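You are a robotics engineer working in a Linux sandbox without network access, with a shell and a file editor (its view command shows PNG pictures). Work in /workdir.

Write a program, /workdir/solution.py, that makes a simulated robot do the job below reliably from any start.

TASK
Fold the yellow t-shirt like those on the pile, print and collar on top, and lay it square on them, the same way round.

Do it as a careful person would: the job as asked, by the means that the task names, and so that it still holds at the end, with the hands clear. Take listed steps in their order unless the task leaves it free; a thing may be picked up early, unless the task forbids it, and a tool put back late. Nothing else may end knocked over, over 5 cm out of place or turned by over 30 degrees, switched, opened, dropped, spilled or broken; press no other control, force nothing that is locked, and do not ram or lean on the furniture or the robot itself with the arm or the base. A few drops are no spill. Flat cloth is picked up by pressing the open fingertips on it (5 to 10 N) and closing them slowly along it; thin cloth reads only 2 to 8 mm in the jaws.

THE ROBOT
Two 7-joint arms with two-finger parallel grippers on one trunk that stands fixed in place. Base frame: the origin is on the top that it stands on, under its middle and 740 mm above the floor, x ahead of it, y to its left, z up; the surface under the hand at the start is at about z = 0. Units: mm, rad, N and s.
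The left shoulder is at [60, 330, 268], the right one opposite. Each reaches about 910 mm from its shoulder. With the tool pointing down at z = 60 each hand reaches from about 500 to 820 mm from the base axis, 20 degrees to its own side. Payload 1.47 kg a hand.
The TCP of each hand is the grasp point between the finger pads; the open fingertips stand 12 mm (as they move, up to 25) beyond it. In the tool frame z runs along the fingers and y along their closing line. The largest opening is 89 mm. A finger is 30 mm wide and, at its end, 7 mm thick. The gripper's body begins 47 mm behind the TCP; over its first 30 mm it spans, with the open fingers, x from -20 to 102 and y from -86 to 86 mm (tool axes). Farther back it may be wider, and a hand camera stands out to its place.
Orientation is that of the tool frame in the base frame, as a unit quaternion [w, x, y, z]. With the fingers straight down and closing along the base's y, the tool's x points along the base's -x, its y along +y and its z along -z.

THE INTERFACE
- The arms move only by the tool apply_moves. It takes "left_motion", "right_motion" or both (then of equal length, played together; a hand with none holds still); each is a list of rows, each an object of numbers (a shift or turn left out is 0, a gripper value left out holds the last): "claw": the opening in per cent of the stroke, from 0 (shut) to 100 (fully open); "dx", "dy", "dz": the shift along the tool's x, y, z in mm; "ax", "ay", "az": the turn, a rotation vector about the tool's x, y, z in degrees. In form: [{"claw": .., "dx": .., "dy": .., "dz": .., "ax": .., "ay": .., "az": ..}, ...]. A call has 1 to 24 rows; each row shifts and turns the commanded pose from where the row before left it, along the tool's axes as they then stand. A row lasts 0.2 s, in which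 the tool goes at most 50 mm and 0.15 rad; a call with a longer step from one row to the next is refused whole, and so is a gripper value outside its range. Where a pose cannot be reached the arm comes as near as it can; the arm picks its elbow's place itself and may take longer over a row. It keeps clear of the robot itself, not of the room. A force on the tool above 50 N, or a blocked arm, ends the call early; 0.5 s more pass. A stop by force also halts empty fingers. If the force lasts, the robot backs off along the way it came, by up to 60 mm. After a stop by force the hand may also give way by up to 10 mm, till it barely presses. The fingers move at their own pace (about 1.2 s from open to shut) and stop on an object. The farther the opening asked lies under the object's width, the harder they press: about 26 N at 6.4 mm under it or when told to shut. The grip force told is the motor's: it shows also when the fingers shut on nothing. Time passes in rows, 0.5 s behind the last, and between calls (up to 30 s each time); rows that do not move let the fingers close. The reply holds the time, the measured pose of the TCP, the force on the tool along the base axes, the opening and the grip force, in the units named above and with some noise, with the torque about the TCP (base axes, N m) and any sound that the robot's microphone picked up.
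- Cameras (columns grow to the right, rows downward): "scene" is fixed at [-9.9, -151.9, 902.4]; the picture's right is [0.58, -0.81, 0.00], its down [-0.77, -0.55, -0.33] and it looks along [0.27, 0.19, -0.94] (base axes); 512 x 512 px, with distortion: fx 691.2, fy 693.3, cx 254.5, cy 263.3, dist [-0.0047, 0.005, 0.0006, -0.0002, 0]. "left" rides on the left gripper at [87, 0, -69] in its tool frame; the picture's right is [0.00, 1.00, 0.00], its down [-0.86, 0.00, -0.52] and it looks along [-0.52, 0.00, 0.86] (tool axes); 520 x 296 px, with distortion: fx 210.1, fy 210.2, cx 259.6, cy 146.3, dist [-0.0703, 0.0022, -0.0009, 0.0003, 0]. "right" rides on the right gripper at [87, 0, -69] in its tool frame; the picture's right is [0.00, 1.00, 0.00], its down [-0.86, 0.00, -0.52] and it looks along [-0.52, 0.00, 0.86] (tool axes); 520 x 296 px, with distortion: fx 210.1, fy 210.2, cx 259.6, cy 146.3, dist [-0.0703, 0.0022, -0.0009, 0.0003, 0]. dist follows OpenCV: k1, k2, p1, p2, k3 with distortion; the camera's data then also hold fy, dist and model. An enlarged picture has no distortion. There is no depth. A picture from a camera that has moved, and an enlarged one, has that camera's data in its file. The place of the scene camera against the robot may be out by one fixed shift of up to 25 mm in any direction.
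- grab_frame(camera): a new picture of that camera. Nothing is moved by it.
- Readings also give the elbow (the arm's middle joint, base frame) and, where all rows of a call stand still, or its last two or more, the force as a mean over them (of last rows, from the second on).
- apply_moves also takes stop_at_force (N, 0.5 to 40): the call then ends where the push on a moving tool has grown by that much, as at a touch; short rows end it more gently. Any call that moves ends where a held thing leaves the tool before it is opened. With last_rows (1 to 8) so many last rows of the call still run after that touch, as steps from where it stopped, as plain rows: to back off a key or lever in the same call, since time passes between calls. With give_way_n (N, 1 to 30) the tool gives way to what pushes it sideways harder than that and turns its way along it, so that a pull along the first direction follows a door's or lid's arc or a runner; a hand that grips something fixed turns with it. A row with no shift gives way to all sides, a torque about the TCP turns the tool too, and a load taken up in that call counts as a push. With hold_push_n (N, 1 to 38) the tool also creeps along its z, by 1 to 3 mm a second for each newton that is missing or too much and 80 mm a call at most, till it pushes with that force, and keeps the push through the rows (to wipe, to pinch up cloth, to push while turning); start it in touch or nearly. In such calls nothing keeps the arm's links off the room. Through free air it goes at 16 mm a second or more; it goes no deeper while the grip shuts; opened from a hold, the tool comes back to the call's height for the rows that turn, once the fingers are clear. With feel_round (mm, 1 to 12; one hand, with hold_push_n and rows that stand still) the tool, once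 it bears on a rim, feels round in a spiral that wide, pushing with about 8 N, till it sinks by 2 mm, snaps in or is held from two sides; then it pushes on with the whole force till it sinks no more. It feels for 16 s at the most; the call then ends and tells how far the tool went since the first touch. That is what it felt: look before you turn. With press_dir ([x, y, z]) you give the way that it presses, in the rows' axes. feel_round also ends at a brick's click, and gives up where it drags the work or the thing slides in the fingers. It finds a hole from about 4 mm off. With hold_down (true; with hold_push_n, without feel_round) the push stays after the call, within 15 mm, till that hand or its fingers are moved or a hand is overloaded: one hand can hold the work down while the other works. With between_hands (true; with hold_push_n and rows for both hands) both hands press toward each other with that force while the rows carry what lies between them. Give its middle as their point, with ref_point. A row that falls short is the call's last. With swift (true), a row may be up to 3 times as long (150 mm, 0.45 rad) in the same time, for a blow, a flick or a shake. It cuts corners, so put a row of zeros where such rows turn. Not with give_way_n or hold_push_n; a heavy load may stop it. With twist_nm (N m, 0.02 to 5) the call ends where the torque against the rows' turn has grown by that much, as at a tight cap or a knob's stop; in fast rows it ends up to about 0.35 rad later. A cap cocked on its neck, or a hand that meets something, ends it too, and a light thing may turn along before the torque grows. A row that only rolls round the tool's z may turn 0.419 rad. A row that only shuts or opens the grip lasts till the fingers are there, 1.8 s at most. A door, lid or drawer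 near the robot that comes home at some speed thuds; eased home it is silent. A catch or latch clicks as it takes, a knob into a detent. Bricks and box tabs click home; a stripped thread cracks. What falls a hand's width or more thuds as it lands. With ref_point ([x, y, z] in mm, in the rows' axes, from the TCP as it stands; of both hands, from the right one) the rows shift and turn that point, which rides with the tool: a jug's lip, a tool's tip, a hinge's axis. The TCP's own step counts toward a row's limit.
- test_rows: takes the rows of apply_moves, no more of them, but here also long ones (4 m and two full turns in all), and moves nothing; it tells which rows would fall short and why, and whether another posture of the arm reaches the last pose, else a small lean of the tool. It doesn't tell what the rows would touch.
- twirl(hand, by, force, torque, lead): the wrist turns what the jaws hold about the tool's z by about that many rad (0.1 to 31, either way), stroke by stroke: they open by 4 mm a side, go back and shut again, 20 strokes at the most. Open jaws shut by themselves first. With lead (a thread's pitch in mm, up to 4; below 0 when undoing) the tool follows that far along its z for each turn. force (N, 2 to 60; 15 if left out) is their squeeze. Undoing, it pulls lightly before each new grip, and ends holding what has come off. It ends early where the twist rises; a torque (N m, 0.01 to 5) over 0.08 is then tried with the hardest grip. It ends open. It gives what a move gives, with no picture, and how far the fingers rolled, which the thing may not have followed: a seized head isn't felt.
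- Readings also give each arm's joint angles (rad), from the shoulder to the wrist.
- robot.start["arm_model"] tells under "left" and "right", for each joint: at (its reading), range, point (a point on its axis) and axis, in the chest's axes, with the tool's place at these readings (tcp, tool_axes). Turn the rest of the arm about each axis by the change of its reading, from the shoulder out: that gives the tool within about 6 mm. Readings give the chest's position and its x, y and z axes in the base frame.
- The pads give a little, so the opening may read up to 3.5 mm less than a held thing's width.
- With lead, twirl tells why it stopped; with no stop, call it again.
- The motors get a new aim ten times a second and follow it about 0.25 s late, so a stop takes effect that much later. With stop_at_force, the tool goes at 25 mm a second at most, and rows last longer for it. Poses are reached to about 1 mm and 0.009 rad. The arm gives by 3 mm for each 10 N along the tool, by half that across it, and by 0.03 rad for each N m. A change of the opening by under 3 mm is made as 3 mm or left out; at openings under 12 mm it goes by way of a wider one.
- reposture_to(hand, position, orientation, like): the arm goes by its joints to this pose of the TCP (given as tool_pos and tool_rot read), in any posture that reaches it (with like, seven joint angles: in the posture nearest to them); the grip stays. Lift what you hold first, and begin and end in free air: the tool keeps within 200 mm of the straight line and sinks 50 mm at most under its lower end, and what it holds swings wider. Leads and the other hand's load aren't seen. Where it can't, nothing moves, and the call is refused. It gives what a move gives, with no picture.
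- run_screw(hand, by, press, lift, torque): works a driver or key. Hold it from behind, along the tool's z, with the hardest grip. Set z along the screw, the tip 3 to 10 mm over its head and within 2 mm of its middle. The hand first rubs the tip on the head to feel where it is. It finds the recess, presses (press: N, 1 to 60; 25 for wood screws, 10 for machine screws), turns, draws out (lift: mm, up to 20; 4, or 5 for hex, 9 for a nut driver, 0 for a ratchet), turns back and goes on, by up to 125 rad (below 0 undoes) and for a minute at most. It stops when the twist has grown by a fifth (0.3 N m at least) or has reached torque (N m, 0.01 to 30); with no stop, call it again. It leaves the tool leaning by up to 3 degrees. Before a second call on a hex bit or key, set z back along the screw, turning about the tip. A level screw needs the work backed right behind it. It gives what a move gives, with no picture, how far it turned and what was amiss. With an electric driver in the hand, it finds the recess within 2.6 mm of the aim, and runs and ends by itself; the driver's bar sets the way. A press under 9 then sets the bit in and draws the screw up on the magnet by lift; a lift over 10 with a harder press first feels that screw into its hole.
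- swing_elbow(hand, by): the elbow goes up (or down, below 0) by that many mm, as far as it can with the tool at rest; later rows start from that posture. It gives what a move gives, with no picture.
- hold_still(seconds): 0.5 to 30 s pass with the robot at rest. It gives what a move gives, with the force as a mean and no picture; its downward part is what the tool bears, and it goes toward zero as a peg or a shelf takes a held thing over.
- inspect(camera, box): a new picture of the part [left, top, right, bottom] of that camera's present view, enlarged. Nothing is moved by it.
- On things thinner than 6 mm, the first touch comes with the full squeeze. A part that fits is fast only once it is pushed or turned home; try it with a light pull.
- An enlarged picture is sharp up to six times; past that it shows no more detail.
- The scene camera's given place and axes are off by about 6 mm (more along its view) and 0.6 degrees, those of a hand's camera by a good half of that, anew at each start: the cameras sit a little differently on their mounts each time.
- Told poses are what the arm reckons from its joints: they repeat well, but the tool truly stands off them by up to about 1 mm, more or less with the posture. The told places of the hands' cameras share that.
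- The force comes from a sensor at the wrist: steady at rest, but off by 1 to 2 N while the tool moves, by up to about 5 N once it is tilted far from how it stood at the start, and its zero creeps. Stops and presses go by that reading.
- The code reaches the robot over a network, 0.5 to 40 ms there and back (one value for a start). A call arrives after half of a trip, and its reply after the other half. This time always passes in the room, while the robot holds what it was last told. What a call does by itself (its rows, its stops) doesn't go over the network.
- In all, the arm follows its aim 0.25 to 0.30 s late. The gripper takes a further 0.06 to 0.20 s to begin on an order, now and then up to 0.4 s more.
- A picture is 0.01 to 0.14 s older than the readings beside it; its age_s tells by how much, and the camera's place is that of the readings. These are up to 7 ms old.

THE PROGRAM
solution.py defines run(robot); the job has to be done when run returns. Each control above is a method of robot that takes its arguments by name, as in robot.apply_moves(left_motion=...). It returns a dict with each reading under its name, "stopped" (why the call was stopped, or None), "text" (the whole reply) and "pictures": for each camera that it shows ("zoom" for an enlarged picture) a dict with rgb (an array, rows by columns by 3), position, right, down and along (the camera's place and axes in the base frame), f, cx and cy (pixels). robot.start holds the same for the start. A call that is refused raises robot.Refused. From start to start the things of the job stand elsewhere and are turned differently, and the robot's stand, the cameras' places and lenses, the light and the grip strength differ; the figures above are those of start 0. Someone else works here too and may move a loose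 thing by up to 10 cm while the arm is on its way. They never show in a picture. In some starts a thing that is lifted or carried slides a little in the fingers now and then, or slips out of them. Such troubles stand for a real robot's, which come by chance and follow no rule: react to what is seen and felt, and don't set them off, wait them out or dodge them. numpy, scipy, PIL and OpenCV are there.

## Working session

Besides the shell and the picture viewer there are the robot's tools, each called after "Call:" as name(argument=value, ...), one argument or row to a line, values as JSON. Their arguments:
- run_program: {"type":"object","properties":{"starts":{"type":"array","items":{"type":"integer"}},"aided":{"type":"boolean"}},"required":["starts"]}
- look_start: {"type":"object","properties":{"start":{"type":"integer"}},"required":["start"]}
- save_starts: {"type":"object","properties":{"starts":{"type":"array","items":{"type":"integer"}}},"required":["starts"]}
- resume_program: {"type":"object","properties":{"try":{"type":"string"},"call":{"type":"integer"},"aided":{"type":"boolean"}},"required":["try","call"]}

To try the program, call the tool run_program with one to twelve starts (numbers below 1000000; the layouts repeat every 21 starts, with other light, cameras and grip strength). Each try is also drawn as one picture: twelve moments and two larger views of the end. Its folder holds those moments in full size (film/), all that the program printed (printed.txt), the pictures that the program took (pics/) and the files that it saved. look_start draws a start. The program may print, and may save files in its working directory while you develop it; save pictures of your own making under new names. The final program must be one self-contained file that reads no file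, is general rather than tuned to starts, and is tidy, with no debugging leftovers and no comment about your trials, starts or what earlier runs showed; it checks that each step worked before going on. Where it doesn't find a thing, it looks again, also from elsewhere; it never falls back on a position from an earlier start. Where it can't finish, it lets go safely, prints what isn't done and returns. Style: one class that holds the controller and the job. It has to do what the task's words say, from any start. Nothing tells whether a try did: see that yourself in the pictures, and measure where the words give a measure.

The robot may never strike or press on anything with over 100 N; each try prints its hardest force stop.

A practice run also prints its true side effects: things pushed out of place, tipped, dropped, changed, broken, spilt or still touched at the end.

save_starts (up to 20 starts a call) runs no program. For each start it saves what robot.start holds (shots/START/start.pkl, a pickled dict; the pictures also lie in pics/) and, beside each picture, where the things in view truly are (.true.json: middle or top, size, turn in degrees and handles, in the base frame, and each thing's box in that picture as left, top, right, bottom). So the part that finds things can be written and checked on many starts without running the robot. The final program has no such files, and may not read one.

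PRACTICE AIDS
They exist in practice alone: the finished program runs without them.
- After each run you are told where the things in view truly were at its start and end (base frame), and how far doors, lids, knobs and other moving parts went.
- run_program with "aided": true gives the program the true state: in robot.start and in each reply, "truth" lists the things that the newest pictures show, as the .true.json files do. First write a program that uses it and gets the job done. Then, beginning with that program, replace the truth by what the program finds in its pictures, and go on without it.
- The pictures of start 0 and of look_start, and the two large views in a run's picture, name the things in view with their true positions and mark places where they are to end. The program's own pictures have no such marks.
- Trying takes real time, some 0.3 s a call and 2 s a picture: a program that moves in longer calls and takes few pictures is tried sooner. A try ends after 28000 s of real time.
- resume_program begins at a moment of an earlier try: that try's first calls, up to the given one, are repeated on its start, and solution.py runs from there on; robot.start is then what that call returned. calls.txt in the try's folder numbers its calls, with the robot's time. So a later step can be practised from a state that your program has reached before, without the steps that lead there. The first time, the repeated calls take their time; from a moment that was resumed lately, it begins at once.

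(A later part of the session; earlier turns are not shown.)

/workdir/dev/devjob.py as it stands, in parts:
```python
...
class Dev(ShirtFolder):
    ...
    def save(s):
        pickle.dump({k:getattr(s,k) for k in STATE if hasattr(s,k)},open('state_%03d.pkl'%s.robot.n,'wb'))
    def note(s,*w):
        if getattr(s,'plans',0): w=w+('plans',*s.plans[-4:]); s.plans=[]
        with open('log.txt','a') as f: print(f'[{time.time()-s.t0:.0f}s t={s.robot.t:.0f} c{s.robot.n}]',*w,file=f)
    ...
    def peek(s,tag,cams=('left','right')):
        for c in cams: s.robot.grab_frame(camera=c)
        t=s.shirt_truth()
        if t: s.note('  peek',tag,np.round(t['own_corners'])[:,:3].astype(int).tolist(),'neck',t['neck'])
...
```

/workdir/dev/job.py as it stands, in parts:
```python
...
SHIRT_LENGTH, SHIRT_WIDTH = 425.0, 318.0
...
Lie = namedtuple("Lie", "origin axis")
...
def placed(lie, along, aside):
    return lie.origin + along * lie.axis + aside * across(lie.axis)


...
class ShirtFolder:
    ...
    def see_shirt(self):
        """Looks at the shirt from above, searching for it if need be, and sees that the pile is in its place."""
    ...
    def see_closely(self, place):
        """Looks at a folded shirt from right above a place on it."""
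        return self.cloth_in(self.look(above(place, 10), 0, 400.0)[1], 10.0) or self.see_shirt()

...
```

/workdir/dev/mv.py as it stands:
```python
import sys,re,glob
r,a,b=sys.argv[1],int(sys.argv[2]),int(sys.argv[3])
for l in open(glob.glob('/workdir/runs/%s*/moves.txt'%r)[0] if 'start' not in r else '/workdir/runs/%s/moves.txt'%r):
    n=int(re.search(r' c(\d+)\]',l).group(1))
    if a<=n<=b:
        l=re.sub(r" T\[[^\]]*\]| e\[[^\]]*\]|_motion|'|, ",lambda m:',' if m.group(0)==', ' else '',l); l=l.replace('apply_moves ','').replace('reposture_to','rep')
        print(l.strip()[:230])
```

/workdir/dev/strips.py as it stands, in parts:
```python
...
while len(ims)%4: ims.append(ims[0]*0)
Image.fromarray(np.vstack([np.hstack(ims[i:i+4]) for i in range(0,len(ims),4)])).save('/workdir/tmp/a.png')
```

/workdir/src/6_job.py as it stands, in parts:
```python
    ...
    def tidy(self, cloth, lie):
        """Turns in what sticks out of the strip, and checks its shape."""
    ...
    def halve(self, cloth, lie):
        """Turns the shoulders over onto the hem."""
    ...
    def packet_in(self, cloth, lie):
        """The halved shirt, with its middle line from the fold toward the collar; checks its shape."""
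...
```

```bash
cd /workdir; for r in 50 55 61 62 48 58 46; do c=$(grep "> halve" runs/047_start$r/log.txt | sed 's/.* c\([0-9]*\)\].*/\1/' | head -1); echo "== $r $(grep -E '\] halve' runs/047_start$r/log.txt | cut -d']' -f2-)"; python dev/mv.py 047_start$r $((c+1)) $((c+10)) | grep -v " rep " | grep -A3 -B1 hold_push | cut -d' ' -f3- | sed 's/ q3=[-0-9.]*//g' | cut -c1-190; done
```

```text
== 50  halve [410.2 414.9] [-74.7  73.3]
c163] {left: 4,right: 4} l:[432,-173,16,-1,12,7] F[0.3,0.0,0.5] o41.0 r:[283,-166,12,180,0,-6] F[0.1,0.6,-0.6] o41.3
c164] {left: 7,right: 7,hold_push_n: 7.0} l:[430,-150,6,-1,11,14] F[-0.1,-0.5,3.0] o3.9 r:[284,-144,4,179,0,-6] F[1.0,-1.5,5.2] o4.7
c165] {left: 21,right: 21} l:[432,214,24,0,1,-12] F[-0.3,0.2,0.5] o3.5 r:[284,211,24,180,12,0] F[0.9,-0.3,-0.1] o3.9
c166] {left: 3,right: 3} l:[432,214,24,0,1,-12] F[0.3,0.4,0.1] o30.8 r:[284,210,24,180,12,0] F[0.6,-0.2,0.0] o30.8
c167] {left: 5,right: 5} l:[433,232,125,0,0,0] F[0.4,0.2,-0.1] o30.8 r:[284,228,124,180,24,0] F[0.3,-0.2,-0.5] o30.8
== 55  halve [411.4 403.5] [-55.6  78.8]
c119] {left: 4,right: 4} l:[256,173,12,179,0,4] F[-0.4,0.2,0.0] o40.8 r:[392,180,15,-1,12,-7] F[0.4,-0.1,-0.3] o40.8
c120] {left: 7,right: 7,hold_push_n: 7.0} l:[257,152,3,179,0,4] F[-0.3,1.9,5.4] o4.8 r:[389,159,6,-1,12,-18] F[-0.1,1.1,3.2] o4.0
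c121] {left: 20,right: 20} l:[250,-193,25,179,0,-12] F[0.3,0.4,0.0] o4.0 r:[386,-205,25,-1,12,36] F[-0.1,0.3,0.1] o4.0
c122] {left: 3,right: 3} l:[250,-193,25,179,0,-12] F[0.0,0.3,0.1] o30.8 r:[386,-205,25,-1,12,36] F[0.7,0.2,0.3] o30.8
c123] {left: 4,right: 4} l:[250,-211,125,179,0,0] F[-0.3,0.5,0.3] o31.2 r:[386,-223,125,-1,12,24] F[0.7,-0.2,-0.2] o30.8
== 61  halve [411.6 405.9] [-74.2  72.1]
c132] {left: 4,right: 4} l:[190,178,14,2,12,-7] F[0.0,0.2,0.1] o40.8 r:[336,189,17,1,24,-7] F[-0.6,0.4,-0.3] o40.8
c133] {left: 7,right: 7,hold_push_n: 7.0} l:[190,156,6,2,12,-6] F[0.1,1.2,4.3] o4.8 r:[332,166,8,2,24,-16] F[-0.7,1.2,3.0] o2.9
c134] {left: 21,right: 21} l:[201,-194,29,2,0,0] F[0.5,0.0,0.9] o4.0 r:[348,-194,27,2,12,24] F[-1.1,-0.3,-0.4] o2.9
c135] {left: 3,right: 3} l:[201,-193,28,2,0,0] F[0.0,0.1,0.4] o30.7 r:[348,-195,27,2,12,24] F[-0.2,-0.1,-0.4] o30.7
c136] {left: 4,right: 4} l:[201,-210,128,2,0,0] F[-0.1,0.5,0.1] o30.7 r:[349,-212,127,2,12,24] F[-0.1,-0.1,-0.4] o30.7
== 62  halve [397.3 410.3] [-74.6  73.4]
c155] {left: 5,right: 5} l:[272,178,15,2,12,-7] F[1.1,-0.4,0.5] o40.3 r:[420,171,16,-13,12,-6] F[0.0,0.4,0.9] o41.3
c156] {left: 7,right: 7,hold_push_n: 7.0} l:[271,156,7,2,12,-20] F[1.7,0.3,1.8] o4.5 r:[413,151,5,-13,12,-16] F[-0.4,1.1,4.1] o6.1
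c157] {left: 21,right: 21} l:[285,-206,27,2,0,12] F[-0.6,-0.4,0.0] o3.5 r:[430,-190,27,16,12,24] F[-0.5,0.3,0.8] o4.0
c158] {left: 3,right: 3} l:[285,-206,27,2,0,12] F[-1.0,-0.5,-0.2] o31.7 r:[430,-190,27,17,12,24] F[-0.4,0.0,0.4] o30.7
c159] {left: 4,right: 4} l:[286,-224,128,2,0,12] F[-0.6,-0.4,-0.2] o31.7 r:[431,-208,127,17,24,12] F[0.0,0.0,0.6] o30.7
== 48  halve [406.  400.8] [-62.2  76.1]
c220] {left: 4,right: 4} l:[301,192,12,177,0,6] F[0.3,-0.3,0.1] o40.8 r:[440,190,15,-3,12,-7] F[-0.7,0.8,0.4] o41.2
c221] {left: 7,right: 7,hold_push_n: 7.0} l:[302,170,5,177,0,6] F[0.3,1.3,5.3] o4.4 r:[436,169,6,-3,12,-10] F[-0.6,2.0,5.1] o6.4
c222] {left: 21,right: 21} l:[281,-174,25,177,0,-12] F[-0.1,0.1,0.1] o4.0 r:[418,-188,27,-3,12,36] F[-0.9,-0.9,-1.4] o4.4
c223] {left: 3,right: 3} l:[281,-173,25,177,0,-12] F[-0.6,0.2,-0.4] o30.8 r:[418,-188,27,-3,12,35] F[-0.6,-1.2,-1.7] o31.2
c224] {left: 4,right: 4} l:[280,-191,124,177,0,-12] F[-0.4,0.1,-0.1] o30.8 r:[418,-206,127,12,12,36] F[-0.7,-1.2,-1.8] o31.6
== 58  halve [406.8 406.3] [-71.4  70.6]
c151] {left: 4,right: 4} l:[277,176,12,-179,0,6] F[0.4,-0.3,0.3] o40.9 r:[419,178,15,1,12,-7] F[0.5,-0.3,0.2] o40.9
c152] {left: 7,right: 7,hold_push_n: 7.0} l:[278,155,3,-179,0,6] F[0.9,1.9,5.4] o4.9 r:[418,157,9,1,12,-14] F[0.4,0.7,3.4] o3.2
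c153] {left: 20,right: 20} l:[281,-199,26,-179,0,-12] F[0.8,0.3,0.7] o4.1 r:[424,-198,25,1,12,36] F[0.1,-0.1,0.9] o2.9
c154] {left: 3,right: 3} l:[280,-198,25,-179,0,-12] F[-0.1,0.0,0.0] o31.3 r:[424,-198,25,1,12,36] F[0.6,-0.4,0.3] o30.7
c155] {left: 4,right: 4} l:[281,-216,125,-180,0,-12] F[0.3,0.0,-0.4] o30.7 r:[424,-216,125,1,24,24] F[0.5,-0.4,0.3] o30.7
== 46  halve [413.  407.8] [-58.3  74.7]
c225] {left: 4,right: 4} l:[303,144,11,178,0,7] F[0.2,0.0,0.0] o41.1 r:[436,144,14,-2,12,-7] F[-0.2,-0.1,0.4] o41.1
c226] {left: 7,right: 7,hold_push_n: 7.0} l:[303,123,4,178,0,8] F[0.6,0.7,3.0] o4.7 r:[433,123,6,-2,12,-20] F[-0.7,0.7,3.3] o3.9
c227] {left: 20,right: 20} l:[287,-229,26,178,0,-12] F[0.4,-0.3,0.7] o3.6 r:[422,-241,27,13,12,24] F[-0.2,0.1,0.8] o3.1
c228] {left: 3,right: 3} l:[287,-229,26,178,0,-12] F[0.3,-0.5,0.3] o30.7 r:[422,-241,27,13,13,24] F[-0.2,-0.1,0.7] o31.2
c229] {left: 5,right: 5} l:[286,-248,126,178,0,-12] F[0.3,-0.5,0.4] o30.7 r:[423,-258,128,28,24,12] F[-0.1,-0.2,0.4] o31.2
```

```bash
cd /workdir; grep -v "  true" runs/047_start58/log.txt | tail -26 | cut -c1-200; ls runs/047_start58/state*; cat dev/cam.py | head -40
```

```text
[1310s t=246 c127] > pinch 40 [1. 0.] plans 5/0.01
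[1345s t=258 c132]   grip [3.5, 4.9]
[1380s t=261 c134] crease right [ 18.6 123.9] None 86.8603978446115
[1383s t=261 c135] crease left [352.6 163.7] 121.41804587863041 91.8603978446115
[1425s t=266 c138] > see_shirt
[1436s t=274 c143]   area 76180 print 0
[1436s t=274 c143] strip [88. 90. 91. 91. 91. 90. 90. 90. 88. 87. 87. 85.] [96. 92. 90. 89. 89. 91. 90. 90. 88. 87. 87. 87.]
[1436s t=274 c143] strip widths [-7.6 -0.6] length 435.0603974347346 neck -1.2668705578589403
[1440s t=276 c146] > halve Lie(origin=array([ 352.5, -229.6]), axis=array([-0.,  1.]))
[1440s t=276 c146] halve [406.8 406.3] [-71.4  70.6]
[1441s t=276 c146] > pinch 46 [ 0. -1.] 5.0 plans 24/0.24 12/0.07
[1483s t=292 c152]   grip [4.9, 3.2]
[1590s t=308 c160] packet [-7.   8.7] crooked -2.238197729291696 print [55.9  2.9] neck 8.737701094445658
[1590s t=308 c160] picks 187.1744831673658 [-78.5  69.9] 212.62024012492273
[1590s t=308 c160] > bring_pile
[1590s t=308 c160] > check_pile
[1597s t=313 c163]   pile Pile(centre=array([272.5, 450.1]), collar=np.float64(170.5376739501953), length=np.float64(216.22698033934284), width=np.float64(181.720795689223), top=np.float64(60.19226556
[1598s t=313 c163] > stack plans 30/0.15
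[1599s t=313 c163] > pinch 64 [-0.  1.] 10.0 plans 33/0.17
[1652s t=327 c168]   grip [6.4, 6.7]
[2010s t=347 c177]   peek before release [[185, 422, 101], [219, 509, 90], [282, 415, 88], [280, 380, 72]] neck [198.0, 457.0, 121.0]
[2077s t=354 c183]   peek after release [[170, 434, 69], [204, 508, 68], [276, 415, 88], [274, 381, 72]] neck [169.0, 472.0, 64.0]
[2087s t=361 c188] square [ 5.1  1.7 15.  23.1] print off [5.9 8.2]
[2087s t=361 c188] MISHAP the shirt does not lie square on the pile
[2087s t=361 c188] > return_pile
[2089s t=364 c189] END
runs/047_start58/state_001.pkl
runs/047_start58/state_032.pkl
runs/047_start58/state_043.pkl
runs/047_start58/state_056.pkl
runs/047_start58/state_072.pkl
runs/047_start58/state_087.pkl
runs/047_start58/state_106.pkl
runs/047_start58/state_122.pkl
runs/047_start58/state_138.pkl
runs/047_start58/state_160.pkl
runs/047_start58/state_188.pkl
runs/047_start58/state_189.pkl
import numpy as np, cv2, json
from PIL import Image
def project(p,P):
    d=np.asarray(P,float)-np.asarray(p['position'])
    z=d@np.asarray(p['along']); zz=np.where(z>1,z,np.nan)
    x=d@np.asarray(p['right'])/zz; y=d@np.asarray(p['down'])/zz
    if 'dist' in p:
        k1,k2,p1,p2,k3=p['dist']; r=x*x+y*y; g=1+k1*r+k2*r*r+k3*r**3
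        g=np.where(r<4,g,np.nan)
        x,y=x*g+2*p1*x*y+p2*(r+2*x*x), y*g+p1*(r+2*y*y)+2*p2*x*y
    return np.stack([p['cx']+p['f']*x,p['cy']+p.get('fy',p['f'])*y],-1)
def ortho(p,x0=-200,x1=900,y0=-1000,y1=1000,res=2,z=0):
    xs=np.arange(x1,x0,-res); ys=np.arange(y1,y0,-res)
    X,Y=np.meshgrid(xs,ys,indexing='ij')
    uv=np.nan_to_num(project(p,np.stack([X,Y,X*0+z],-1)),nan=-9).astype(np.float32)
    im=cv2.remap(p['rgb'],uv[...,0],uv[...,1],cv2.INTER_LINEAR)
    h,w=p['rgb'].shape[:2]
    return im,(uv[...,0]>0)&(uv[...,0]<w-1)&(uv[...,1]>0)&(uv[...,1]<h-1)
def load(path):
    p=json.load(open(path[:-4]+'.json')); p['rgb']=np.array(Image.open(path).convert('RGB')); return p
```

```bash
cd /workdir; cat > solution.py <<'E'
import sys; sys.path.insert(0,'/workdir/dev')
from devjob import *
class Peek(Dev):
    on=False
    def foresee(s,p):
        c,b,st=super().foresee(p); return (min(c,7) if s.holding and s.on else c),b,st
    def command(s,name,**k):
        super().command(name,**k)
        if s.on and name=='apply_moves': s.peek('step')
def run(robot):
    j=Peek(robot,('047_start58',138))
    try:
        cloth,lie=j.tidy(j.see_shirt(),Lie(np.array([352.5,-229.6]),np.array([0,1.])))
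        cloth=j.see_closely(placed(lie,SHIRT_LENGTH-40,0))
        j.on=True; j.halve(cloth,lie); j.on=False
        cloth=j.see_closely(placed(lie,SHIRT_LENGTH/5,0)); j.packet_in(cloth,Lie(lie.origin,-lie.axis))
    except Exception: j.note(traceback.format_exc())
    j.save()
E
```

```text
(no output)
```

Call:
resume_program(
  try="047_start58",
  call=138,
  aided=true,
)

```text
start 58: the program ran to its end; ended at 311 s after 41 calls; force stops 0; side effects: none; picture: runs/048_start58/film.png
truly, at the start (base frame, mm): yellow t-shirt middle [247.0, -3.0, 26.0], its own corners (two of the hem, then the upper outer ends) [[230.0, 6.0, 1.0], [257.0, -56.0, 1.0], [275.0, -94.0, 5.0], [189.0, 77.0, 1.0]], the middle of its top edge [234.0, -117.0, 1.0], 24% lying open; folded yellow t-shirt middle [268.0, 455.0, 52.0], turned 80.0 degrees; folded yellow t-shirt middle [263.0, 458.0, 31.0], turned 81.0 degrees; folded yellow t-shirt middle [269.0, 463.0, 10.0], turned 78.0 degrees
truly, at the end (base frame, mm): yellow t-shirt middle [355.0, -121.0, 15.0], its own corners (two of the hem, then the upper outer ends) [[386.0, -219.0, 13.0], [315.0, -212.0, 5.0], [328.0, -141.0, 7.0], [431.0, -88.0, 13.0]], the middle of its top edge [354.0, -222.0, 26.0], 26% lying open
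```

```bash
cd /workdir; cat runs/048_start58/log.txt | cut -c1-200; python dev/mv.py 048_start58 138 190 | cut -c1-200; ls runs/048_start58/pics | grep png | tr '\n' ' '
```

```text
[1s t=267 c139] > see_shirt
[13s t=275 c144]   true [[384, -218, 14], [313, -209, 7], [353, 135, 6], [382, 122, 21]] neck [352.0, 197.0, 2.0] 0.52
[14s t=275 c144]   area 76144 print 0
[14s t=275 c144] strip [87. 90. 90. 90. 91. 89. 89. 90. 88. 86. 87. 85.] [97. 90. 90. 90. 89. 89. 91. 90. 88. 86. 85. 87.]
[14s t=275 c144] strip widths [-6.2 -1.6] length 435.0917750724757 neck -1.3042681143256267
[18s t=277 c147]   true [[384, -218, 14], [313, -209, 7], [353, 135, 6], [382, 122, 21]] neck [352.0, 197.0, 2.0] 0.52
[18s t=277 c147] > halve Lie(origin=array([ 353.1, -229.6]), axis=array([-0.,  1.]))
[18s t=277 c147] halve [406.8 408.5] [-73.1  70.9]
[19s t=277 c147] > pinch 46 [ 0. -1.] 5.0 plans 23/0.23 12/0.08
[36s t=290 c153]   peek step [[384, -218, 14], [313, -209, 7], [353, 135, 6], [382, 122, 21]] neck [352.0, 197.0, 2.0]
[45s t=291 c156]   peek step [[384, -218, 14], [313, -209, 7], [353, 135, 6], [382, 122, 20]] neck [353.0, 197.0, 2.0]
[73s t=293 c159]   peek step [[384, -218, 14], [313, -209, 7], [354, 133, 6], [382, 120, 21]] neck [351.0, 176.0, 13.0]
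[73s t=293 c159]   grip [4.3, 3.2]
[106s t=295 c162]   peek step [[384, -218, 14], [313, -208, 7], [353, 57, 107], [402, 6, 37]] neck [352.0, 67.0, 146.0]
[134s t=298 c165]   peek step [[384, -218, 15], [313, -209, 7], [329, -134, 17], [429, -75, 21]] neck [353.0, -93.0, 131.0]
[160s t=299 c168]   peek step [[387, -218, 18], [315, -212, 6], [328, -142, 7], [430, -89, 13]] neck [353.0, -191.0, 36.0]
[184s t=301 c171]   peek step [[385, -218, 15], [315, -212, 5], [328, -141, 6], [431, -88, 13]] neck [351.0, -177.0, 42.0]
[206s t=303 c174]   peek step [[386, -219, 13], [315, -212, 5], [328, -141, 7], [431, -88, 13]] neck [354.0, -222.0, 25.0]
[220s t=311 c179]   true [[386, -219, 13], [315, -212, 5], [328, -141, 7], [431, -88, 13]] neck [354.0, -222.0, 26.0] 0.26
[220s t=311 c179] packet [-6.3  2.6] crooked -1.4451374192937267 print [58.6 -0.2] neck -18.916030201314534
[220s t=311 c179] picks 187.17907266171534 [-77.1  69.7] 214.17973349990785
[6s t=270 c140] rep {hand: right} l:[368,127,124,-89,0,-12] F[0.0,0.0,-0.3] o31.6 q3=-0.4 r:[400,-440,260,0,0,0] F[0.5,0.0,0.4] o30.7 q3=-0.0
[10s t=273 c141] rep {hand: left} l:[384,-11,480,0,-12,0] F[0.3,0.3,0.0] o31.6 q3=-0.1 r:[400,-440,260,0,0,0] F[0.6,0.1,0.5] o30.7 q3=-0.0
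[11s t=275 c142] {left: 1} l:[384,-11,480,0,-12,0] F[0.5,0.3,0.0] o88.7 q3=-0.1 r:[400,-440,260,0,0,0] F[0.5,0.0,0.5] o30.7 q3=-0.0
[16s t=277 c145] rep {hand: left} l:[292,123,290,30,-12,0] F[0.4,0.0,0.2] o88.7 q3=0.0 r:[400,-440,260,0,0,0] F[0.6,-0.1,0.5] o30.7 q3=-0.0
[26s t=283 c148] rep {hand: left} l:[229,174,110,-180,0,-12] F[-0.2,0.2,0.0] o88.7 q3=-0.0 r:[400,-440,260,0,0,0] F[0.5,0.0,0.5] o30.7 q3=-0.0
[29s t=285 c149] rep {hand: right} l:[229,175,110,-179,0,-12] F[-0.1,0.2,0.0] o88.7 q3=-0.0 r:[420,-220,280,0,0,0] F[0.5,-0.5,0.7] o30.7 q3=0.0
[32s t=287 c150] rep {hand: right} l:[229,175,110,-179,0,-12] F[0.0,0.2,0.2] o88.7 q3=-0.0 r:[475,177,110,1,0,0] F[0.6,-0.2,1.0] o30.7 q3=0.0
[34s t=290 c151] {left: 1,right: 1} l:[229,174,110,-179,0,-12] F[0.1,0.1,-0.1] o40.9 q3=-0.0 r:[475,178,110,1,0,0] F[0.6,-0.5,0.5] o40.9 q3=0.0
[42s t=291 c154] {left: 4,right: 4} l:[278,177,12,-179,0,6] F[0.6,-0.3,0.5] o40.9 q3=-0.4 r:[421,179,16,0,12,-7] F[0.8,-0.7,0.8] o40.9 q3=0.1
[70s t=293 c157] {left: 7,right: 7,hold_push_n: 7.0} l:[279,156,3,-179,0,6] F[0.4,1.4,5.4] o4.3 q3=-0.4 r:[420,158,8,1,12,-14] F[0.4,0.7,3.3] o3.2 q3=0.0
[103s t=295 c160] {left: 7,right: 7} l:[277,55,139,-179,0,-12] F[0.2,0.4,-0.3] o4.1 q3=-0.0 r:[423,55,137,1,12,24] F[-0.1,-0.1,0.4] o3.2 q3=0.2
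[130s t=298 c163] {left: 7,right: 7} l:[279,-103,122,-179,0,-12] F[0.3,0.3,-0.6] o4.1 q3=0.1 r:[425,-103,121,1,16,32] F[0.4,0.1,0.6] o3.2 q3=0.0
[156s t=299 c166] {left: 6,right: 6} l:[279,-199,26,-180,0,-12] F[0.6,0.2,0.3] o4.1 q3=0.0 r:[426,-197,25,1,12,36] F[-0.1,0.0,0.6] o3.2 q3=-0.1
[180s t=301 c169] {left: 3,right: 3} l:[279,-199,26,-180,0,-12] F[0.5,0.1,0.0] o31.3 q3=0.0 r:[426,-197,25,1,12,36] F[0.1,-0.4,0.3] o31.3 q3=-0.1
[202s t=303 c172] {left: 5,right: 5} l:[280,-216,125,-180,0,0] F[0.6,-0.1,-0.4] o31.3 q3=0.1 r:[427,-215,126,16,12,24] F[0.6,-0.1,0.5] o31.3 q3=-0.1
[211s t=305 c175] rep {hand: right} l:[280,-217,126,-180,0,0] F[0.2,0.3,0.0] o31.3 q3=0.1 r:[400,-439,259,0,0,0] F[0.7,-0.1,0.6] o31.3 q3=-0.0
[216s t=309 c176] rep {hand: left} l:[287,-145,290,0,-12,0] F[0.2,0.1,0.0] o31.3 q3=-0.0 r:[400,-439,259,0,0,0] F[0.7,-0.1,0.7] o31.3 q3=-0.0
[218s t=311 c177] {left: 1} l:[287,-145,290,0,-12,0] F[0.1,0.0,0.3] o88.7 q3=-0.0 r:[400,-439,259,0,0,0] F[0.7,-0.1,0.6] o31.3 q3=-0.0
176_left.png 177_zoom.png 179_left.png 180_zoom.png 186_left.png 187_right.png 189_left.png 190_right.png 192_left.png 193_right.png 195_left.png 196_right.png 198_left.png 199_right.png 202_left.png 203_right.png 205_left.png 206_right.png 208_left.png 209_right.png 213_left.png 214_zoom.png 
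```

View /workdir/runs/048_start58/film.png

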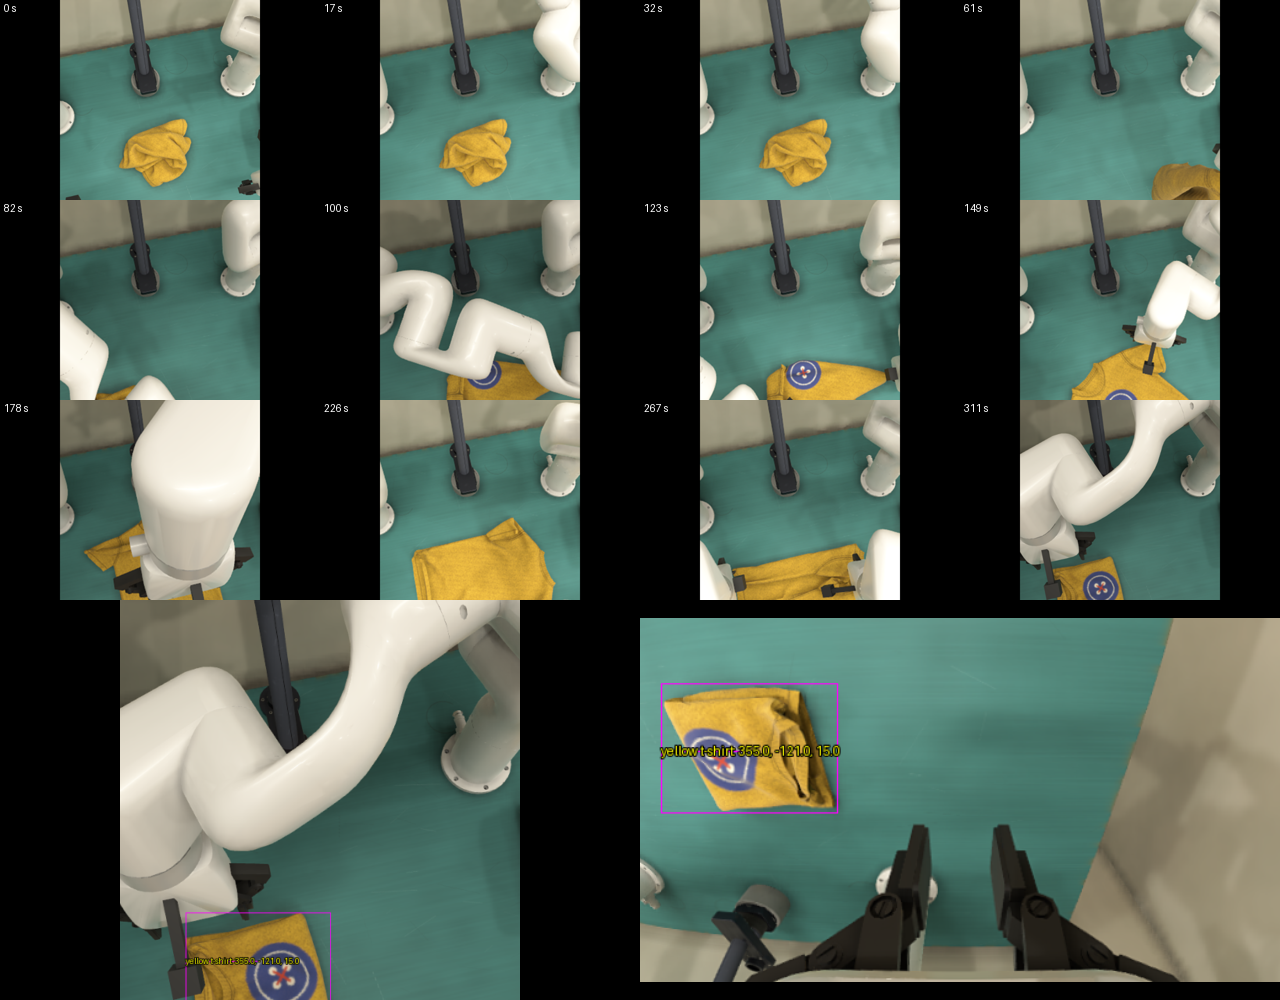

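```bash
cd /workdir; cat > dev/tile.py <<'E'
"tile.py RUN COLS n1 n2 ... | all : the run's own pictures side by side"
import sys,glob,cv2,numpy as np
r,cols=sys.argv[1],int(sys.argv[2]); fs=sorted(glob.glob('/workdir/runs/%s/pics/*.png'%r))
if len(sys.argv)>3:
    a,b=map(int,sys.argv[3:5]); fs=[f for f in fs if a<=int(f.split('/')[-1][:3])<=b]
ims=[]
for f in fs:
    im=cv2.resize(cv2.imread(f),(1640//cols,int(1640//cols*296/520))); cv2.putText(im,f.split('/')[-1][:-4],(4,14),0,.5,(255,255,255),1); ims.append(im)
while len(ims)%cols: ims.append(ims[0]*0)
cv2.imwrite('/workdir/tmp/a.png',np.vstack([np.hstack(ims[i:i+cols]) for i in range(0,len(ims),cols)]))
E
python dev/tile.py 048_start58 3 189 214; python - <<'E'
import cv2,numpy as np,glob
d='/workdir/runs/048_start58/pics/'
L=[189,192,195,198,202,205,208]
rows=[np.hstack([cv2.imread(d+f'{n}_left.png'),cv2.imread(d+f'{n+1}_right.png')]) for n in L]
z=cv2.resize(cv2.imread(d+'214_zoom.png'),(520,296)); z0=cv2.resize(cv2.imread(d+'180_zoom.png'),(520,296))
rows.append(np.hstack([z0,z]))
cv2.imwrite('/workdir/tmp/a.png',np.hstack([np.vstack(rows[:4]),np.vstack(rows[4:])]))
E
```

```text
(no output)
```

View /workdir/tmp/a.png

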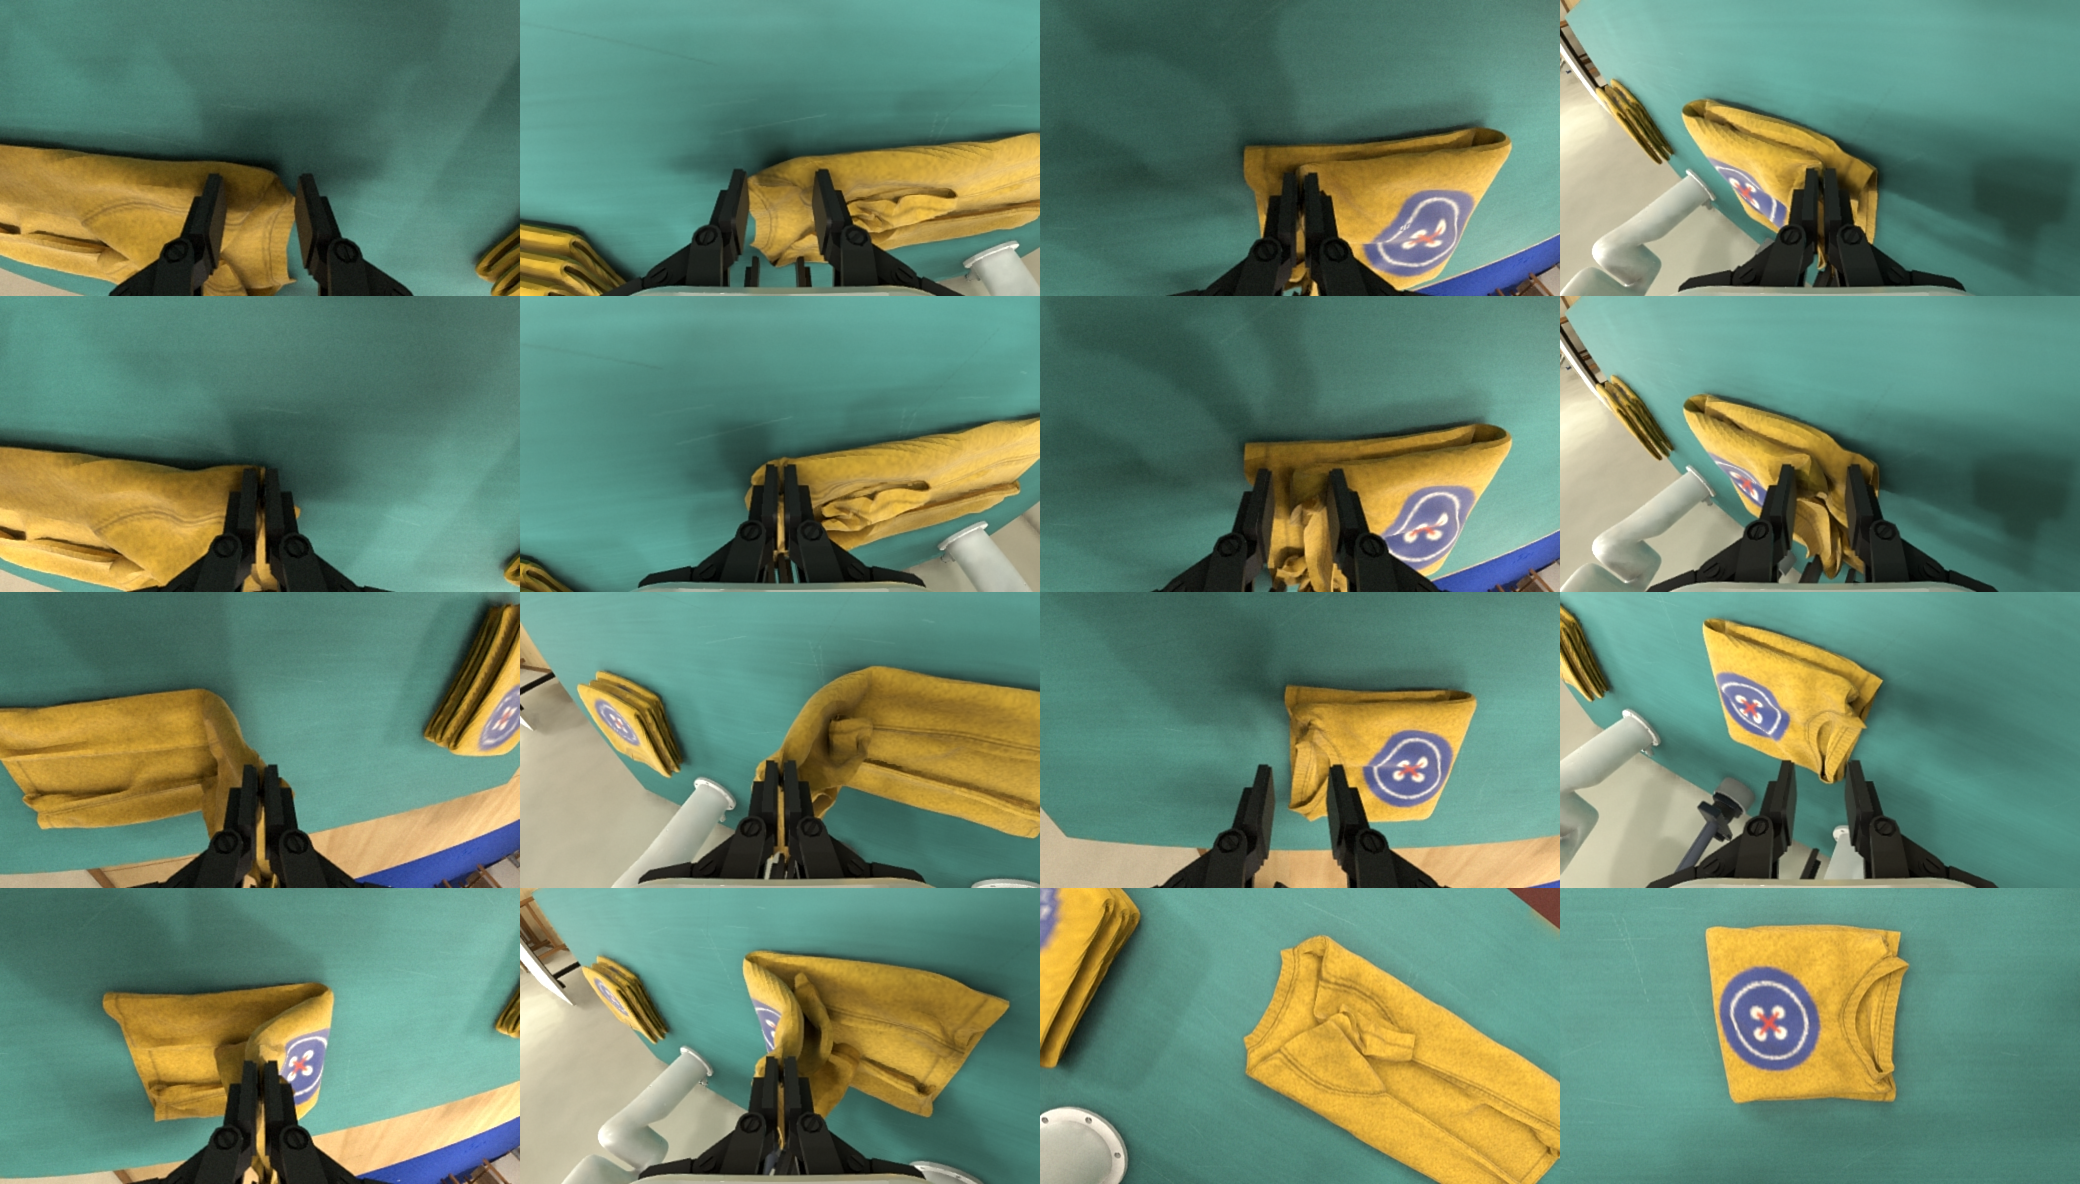

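```bash
cd /workdir; ls runs | sed 's/_.*//' | uniq -c | awk '{printf "%s:%s ",$2,$1}'; echo; grep -l -i "hem over\|hem_over\|onto the shoulders\|hem onto" -r dev tmp/*.py tmp/src_* runs/*/solution.py 2>/dev/null | head; ls dev tmp | tr '\n' ' '
```

```text
002:1 004:1 005:1 006:12 007:1 008:1 009:1 010:1 011:1 012:1 013:1 014:1 015:1 016:1 017:1 018:1 019:1 020:1 021:1 022:1 023:1 024:1 025:1 026:1 027:1 028:1 029:1 030:1 031:1 032:1 033:1 034:1 035:1 036:1 037:1 038:1 039:12 040:1 041:1 042:12 043:1 044:1 045:1 046:12 047:12 048:1 
tmp/src_T2/6_job.py
dev: __pycache__ base.py brief.sh build.sh cam.py devjob.py ed.py emu.py emuall.sh ends.py exp.py grid.py job.py join.py kin.py last.sh lib.py masks.py multi.py mv.py offline.py pinches.py replay.py result.py shapes.py shear.py sheet.py slides.py snaps.py steps.py strips.py tile.py why.py  tmp: a.png b.png b1.png b2.png batch_solution.py cal.py d0.py d2.py e.py e1.py e2.py e3.py e4.py e5.py e6.py e7.py e8.py elb.py gaps.py h.py h0.png h1.png l1.py l2.py l9.py load.txt lock_a_0 lock_a_1 o1 o1.txt o2.txt off1.txt off2.txt s1.txt s2.txt sc0.png sc1.png src_039 src_042 src_046 src_047 src_A src_T1a src_T2 t.py t1.py t2.py 
```

```bash
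cd /workdir; grep -n -i -B2 -A22 "hem over\|hem_over\|onto the shoulders\|hem onto" tmp/src_T2/6_job.py | head -90; ls -la --time-style=full-iso tmp/src_*/6_job.py; for n in 032 033 034 035 036 037 038 040 041 043 044 045; do echo "-- $n"; grep -v "  true" runs/${n}_*/log.txt | grep -E "packet|square|MISHAP|> (halve|stack)|grip" | cut -c1-150; done
```

```text
253-
254-    def halve(self, cloth, lie):
255:        """Turns the hem over onto the shoulders. Returns the cloth and its new lie."""
256-        sides = self.edges(lie, cloth, 10, 40) + [16, -16]
257-        back = Lie(lie.origin, -lie.axis)
258-        starts = [placed(lie, 3 - self.top_edge(back, cloth, [-aside])[0], aside) for aside in sides]
259-        end = self.top_edge(lie, cloth, [-72, 72]).min() - 28
260-        choices = []
261-        for order in (1, -1):
262-            places = dict(zip(HANDS, starts[::order]))
263-            ways = {hand: end - local(lie, place)[0] for hand, place in places.items()}
264-            choices.append(self.turning(places, ways, lie.axis, heading(lie.axis), 32))
265-        grasp, turn, retreat = self.best_plan(choices, self.pile)
266-        self.pinch(grasp, 40, lie.axis)
267-        self.glide(turn, 28)
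268-        self.release(retreat, 35)
269-        return self.see_packet(lie)
270-
271-    def see_packet(self, lie):
272-        """The halved shirt and its lie, from the fold toward the collar."""
273-        cloth = self.see_shirt()
274-        start, end = np.percentile(local(lie, cloth.points)[:, 0], [0.5, 99.9])
275-        middle = np.median([self.edges(lie, cloth, row, row + 10) for row in np.arange(start + 10, end - 40, 10)], 0)
276-        return cloth, Lie(placed(lie, start, middle.mean()), lie.axis)
277-
-rw-r--r-- 1 agent agent 30215 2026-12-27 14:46:52.600283837 +0000 tmp/src_039/6_job.py
-rw-r--r-- 1 agent agent 32959 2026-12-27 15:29:44.925121855 +0000 tmp/src_042/6_job.py
-rw-r--r-- 1 agent agent 33051 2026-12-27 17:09:38.146868366 +0000 tmp/src_046/6_job.py
-rw-r--r-- 1 agent agent 34718 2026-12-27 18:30:18.975984382 +0000 tmp/src_047/6_job.py
-rw-r--r-- 1 agent agent 21136 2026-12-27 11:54:05.803169364 +0000 tmp/src_A/6_job.py
-rw-r--r-- 1 agent agent 22394 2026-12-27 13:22:10.036426560 +0000 tmp/src_T1a/6_job.py
-rw-r--r-- 1 agent agent 22354 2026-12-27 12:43:22.284809342 +0000 tmp/src_T2/6_job.py
-- 032
[15s t=249 c136] > stack Lie(origin=array([ 354.4, -251.5]), axis=array([0., 1.]))
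[115s t=267 c144]   grip [2.7, 2.7]
-- 033
[16s t=249 c136] > halve Lie(origin=array([ 354.3, -251.5]), axis=array([0., 1.]))
[85s t=262 c141]   grip [5.1, 2.7]
[225s t=277 c149] > stack Lie(origin=array([363.6, -44.7]), axis=array([0., 1.]))
[303s t=291 c157]   grip [3.3, 3.9]
-- 034
[13s t=279 c150] > stack Lie(origin=array([372.6, 173.1]), axis=array([-0., -1.]))
[97s t=313 c167]   grip [8.1, 7.2]
-- 035
[14s t=279 c150] > stack Lie(origin=array([362.8, -45.8]), axis=array([0., 1.]))
[64s t=293 c158]   grip [4.8, 6.0]
-- 036
[12s t=279 c150] > stack Lie(origin=array([362.8, -45.7]), axis=array([0., 1.]))
[52s t=292 c158]   grip [5.1, 6.0]
-- 037
[18s t=249 c136] > halve Lie(origin=array([ 354.3, -251.5]), axis=array([0., 1.]))
[70s t=260 c141]   grip [3.9, 0.9]
[208s t=276 c149] > stack Lie(origin=array([354.5, -35.1]), axis=array([-0., -1.]))
[285s t=290 c157]   grip [5.1, 4.8]
-- 038
[15s t=249 c136] > halve Lie(origin=array([ 354.3, -251.5]), axis=array([0., 1.]))
[73s t=260 c141]   grip [3.6, 6.0]
[268s t=276 c149] > stack Lie(origin=array([365.1, -54.6]), axis=array([-0., -1.]))
[341s t=293 c157]   grip [4.8, 6.9]
-- 040
[58s t=279 c160] > halve Lie(origin=array([ 354.7, -256. ]), axis=array([0.1, 1. ]))
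[143s t=298 c166]   grip [3.3, 1.5]
[250s t=314 c174] packet [-3.2  4. ] crooked -6.451095526215186 print [50.2  4.8] neck -0.5576938311193089
[250s t=314 c174] > stack Packet(lie=Lie(origin=array([368.9, -47.9]), axis=array([-0.1, -1. ])), picks=array([[191.2, -82.2],
[274s t=320 c178]   grip [3.6]
[427s t=346 c192] square [37.  3. -5. -5.] print off [-40.8 -10.5]
-- 041
[3s t=315 c177] packet [-3.  4.] crooked -6.3966086968713505 print [49.9  4.8] neck -1.450300340147642
[3s t=315 c177] > stack Packet(lie=Lie(origin=array([369. , -47.7]), axis=array([-0.1, -1. ])), picks=array([[191.3, -82.3],
[43s t=326 c182]   grip [5.1, 3.9]
[332s t=361 c197] square [13.  9. -5. -5.] print off [-15.4  -0.7]
-- 043
[2s t=315 c177] packet [-3.2  4. ] crooked -6.357078353429438 print [50.2  4.8] neck -0.9465578064739262
[50s t=326 c182]   grip [5.1, 7.2]
[403s t=362 c201] square [-7. 19. 17.  9.] print off [-8.1  8.4]
-- 044
[3s t=315 c177] packet [-3.4  4. ] crooked -6.368844577319534 print [50.2  4.7] neck -1.3631110570244616
[48s t=326 c182]   grip [3.9]
[291s t=350 c197] square [-1. -1. 23. 17.] print off [-23.4   0.8]
-- 045
[3s t=315 c177] packet [-3.3  4. ] crooked -6.364686158154391 print [50.2  4.7] neck -1.3673868863958418
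[3s t=315 c177] > stack
[60s t=326 c182]   grip [5.1, 7.2]
[404s t=360 c196] square [ 1.  1.  1. 11.] print off [-11.    9.2]
```

```bash
cd /workdir; for r in 50 55 61 62 48 58 46 42 44; do c=$(grep "> stack" runs/047_start$r/log.txt | sed 's/.* c\([0-9]*\)\].*/\1/' | head -1); echo "== $r $(grep -E '\] picks' runs/047_start$r/log.txt | cut -d']' -f2-) $(grep -E 'square \[' runs/047_start$r/log.txt | cut -d']' -f2-)"; python dev/mv.py 047_start$r $((c+1)) $((c+12)) | grep -v " rep " | grep -A1 -B1 hold_push | cut -d' ' -f3- | sed 's/ q3=[-0-9.]*//g' | cut -c1-190;  grep "peek before" runs/047_start$r/log.txt | cut -d']' -f2-; done
```

```text
== 50  picks 187.847912025369 [-67.2  70.9] 220.5143751722153  square [ 7.9 -0.9  0.4 -1.3] print off [-1.3  2.6]
c181] {left: 5,right: 5} l:[289,227,13,-14,0,-10] F[0.4,0.4,-0.1] o56.9 r:[427,230,18,1,12,-4] F[-0.1,-0.2,0.2] o56.9
c182] {left: 9,right: 9,hold_push_n: 7.0} l:[283,198,10,-14,0,-20] F[1.4,1.1,2.6] o8.6 r:[424,203,10,0,12,-4] F[-0.3,1.4,5.5] o6.6
c183] {left: 5,right: 5} l:[287,188,93,1,0,0] F[0.9,-0.3,-0.3] o7.4 r:[428,187,87,1,12,-1] F[-0.2,0.3,-0.6] o6.2
   peek before release [[418, -312, 95], [442, -354, 77], [378, -422, 71], [338, -323, 70]] neck [427.0, -335.0, 90.0]
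== 55  picks 186.73724559828375 [-70.1  68. ] 205.73724559828375  square [-7.1 -2.5 12.5  1.9] print off [5.3 5.4]
c149] {left: 4,right: 4} l:[259,-213,14,0,0,10] F[0.0,0.3,0.1] o56.8 r:[397,-215,17,0,12,10] F[0.3,-0.1,0.4] o56.8
c150] {left: 9,right: 9,hold_push_n: 7.0} l:[260,-183,8,0,0,20] F[0.7,0.1,3.9] o8.0 r:[395,-184,10,0,12,20] F[-0.3,-0.9,2.6] o7.2
c151] {left: 4,right: 4} l:[258,-172,92,0,0,0] F[0.0,0.3,0.3] o7.2 r:[398,-175,93,0,24,12] F[-0.5,0.2,-0.5] o7.2
   peek before release [[263, 352, 90], [271, 405, 100], [375, 367, 67], [349, 307, 71]] neck [280.0, 376.0, 121.0]
== 61  picks 189.16935618787778 [-69.3  70.8] 216.09570049194969  square [-6.9  7.7 13.4  4.4] print off [1.7 3.4]
c148] {left: 6,right: 6} l:[205,-209,14,0,0,10] F[0.3,0.5,-0.4] o56.8 r:[344,-209,17,0,12,10] F[-0.3,-0.2,0.0] o56.8
c149] {left: 9,right: 9,hold_push_n: 7.0} l:[206,-179,9,0,0,20] F[0.9,-0.8,4.3] o8.3 r:[344,-177,11,0,12,20] F[-0.3,-1.0,1.6] o7.2
c150] {left: 4,right: 4} l:[203,-167,91,0,0,0] F[0.4,0.1,-0.2] o8.0 r:[345,-171,93,0,12,12] F[-0.6,-0.1,-0.4] o6.7
   peek before release [[215, 360, 98], [228, 412, 108], [326, 421, 71], [318, 262, 69]] neck [233.0, 374.0, 125.0]
== 62  picks 186.69936876444544 [-72.1  75.9] 222.95644448845272  square [-0.9 24.2 -1.4  4.3] print off [-8.6  0.4]
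c171] {left: 4,right: 4} l:[288,-217,14,2,0,10] F[-0.7,-0.5,-0.5] o56.8 r:[436,-212,17,3,12,10] F[-0.5,0.0,0.7] o56.8
c172] {left: 9,right: 9,hold_push_n: 7.0} l:[288,-188,10,2,0,20] F[-1.4,-1.6,5.4] o8.3 r:[434,-181,11,3,12,20] F[-0.5,-0.4,1.5] o5.1
c173] {left: 4,right: 4} l:[285,-175,90,2,0,1] F[0.0,-0.3,-0.2] o7.7 r:[436,-171,93,2,12,24] F[-0.5,0.3,0.3] o4.5
   peek before release [[324, 474, 72], [217, 376, 93], [318, 395, 87], [328, 378, 80]] neck [232.0, 357.0, 115.0]
== 48  picks 189.10818871079601 [-77.7  73.6] 209.52285846544078  square [-4.5 15.4  5.2 -1.3] print off [ 2.1 -8. ]
c243] {left: 3,right: 3} l:[281,-197,15,-4,0,10] F[-0.2,0.0,0.0] o56.8 r:[433,-209,17,-4,12,10] F[-0.6,-0.2,-0.7] o56.4
c244] {left: 9,right: 9,hold_push_n: 7.0} l:[284,-168,8,-4,0,20] F[-0.5,-1.3,3.7] o8.0 r:[433,-176,8,-4,12,20] F[-0.6,-2.2,3.4] o5.2
c245] {left: 4,right: 4} l:[282,-156,91,-4,0,12] F[-0.5,0.4,-0.3] o7.6 r:[436,-170,92,11,12,24] F[-0.8,-0.5,-1.6] o4.0
   peek before release [[287, 454, 86], [351, 539, 96], [412, 491, 71], [396, 483, 67]] neck [318.0, 500.0, 114.0]
== 58  picks 187.1744831673658 [-78.5  69.9] 212.62024012492273  square [ 5.1  1.7 15.  23.1] print off [5.9 8.2]
c167] {left: 4,right: 4} l:[281,-221,14,5,0,10] F[0.1,0.6,-0.3] o56.3 r:[428,-209,17,5,12,10] F[0.3,-0.1,0.8] o56.8
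c168] {left: 9,right: 9,hold_push_n: 7.0} l:[279,-190,6,4,0,20] F[0.4,-1.0,2.8] o6.4 r:[424,-178,13,4,12,20] F[0.7,-1.4,2.8] o6.7
c169] {left: 4,right: 4} l:[275,-180,92,4,0,0] F[0.7,0.3,0.0] o6.4 r:[426,-170,92,5,12,23] F[-0.3,-0.5,0.5] o6.4
   peek before release [[185, 422, 101], [219, 509, 90], [282, 415, 88], [280, 380, 72]] neck [198.0, 457.0, 121.0]
== 46  picks 192.4474211574045 [-82.7  72. ] 211.4474211574045  square [ 5.3 21.  -1.3  2.9] print off [-15.9 -29.8]
c241] {left: 3,right: 3} l:[290,-253,14,2,0,10] F[0.0,-0.5,-0.1] o56.7 r:[444,-249,17,2,12,10] F[-0.1,-0.2,0.3] o57.2
c242] {left: 9,right: 9,hold_push_n: 7.0} l:[290,-225,11,2,0,18] F[0.6,-1.1,6.3] o8.8 r:[441,-217,9,2,12,20] F[-0.4,-0.5,1.0] o3.9
c243] {left: 4,right: 4} l:[287,-212,90,2,0,0] F[0.7,-0.1,0.2] o8.1 r:[444,-210,94,2,12,24] F[-0.4,-0.1,0.1] o3.9
   peek before release [[276, 285, 101], [272, 359, 93], [377, 359, 72], [396, 230, 73]] neck [287.0, 335.0, 112.0]
== 42  picks 195.9535578851123 [-72.1  72.3] 214.9535578851123 
c222] {left: 5,right: 5} l:[296,172,15,-22,0,-10] F[0.2,0.0,0.1] o56.4 r:[438,157,17,-7,12,-10] F[-0.7,-0.6,-0.9] o56.4
c223] {left: 9,right: 9,hold_push_n: 7.0} l:[285,143,9,-21,0,-20] F[0.8,0.9,2.9] o5.1 r:[432,125,5,-7,12,-16] F[-0.3,0.8,2.3] o4.1
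c224] {left: 5,right: 5} l:[288,134,93,-7,0,0] F[0.5,0.0,0.0] o4.3 r:[434,116,92,-6,12,0] F[-0.9,-0.5,-0.8] o3.5
   peek before release [[172, -299, 294], [208, -399, 275], [169, -320, 222], [213, -344, 206]] neck [188.0, -335.0, 318.0]
== 44  picks 185.66027695479931 [-73.4  76.4] 211.82005850202387 
c161] {left: 4,right: 4} l:[283,-203,15,1,0,10] F[0.1,0.0,0.9] o56.8 r:[432,-199,17,1,12,10] F[0.4,0.0,0.4] o57.3
c162] {left: 9,right: 9,hold_push_n: 7.0} l:[282,-172,8,2,-1,20] F[0.1,-0.6,3.9] o8.4 r:[430,-170,12,1,12,20] F[0.0,0.0,1.1] o9.2
c163] {right: 1} l:[282,-172,8,2,-1,20] F[0.3,-0.5,4.1] o8.4 r:[430,-170,11,1,12,20] F[0.2,0.2,1.8] o8.0
   peek before release [[367, 295, 126], [310, 282, 291], [270, 276, 196], [289, 294, 61]] neck [322.0, 302.0, 261.0]
```

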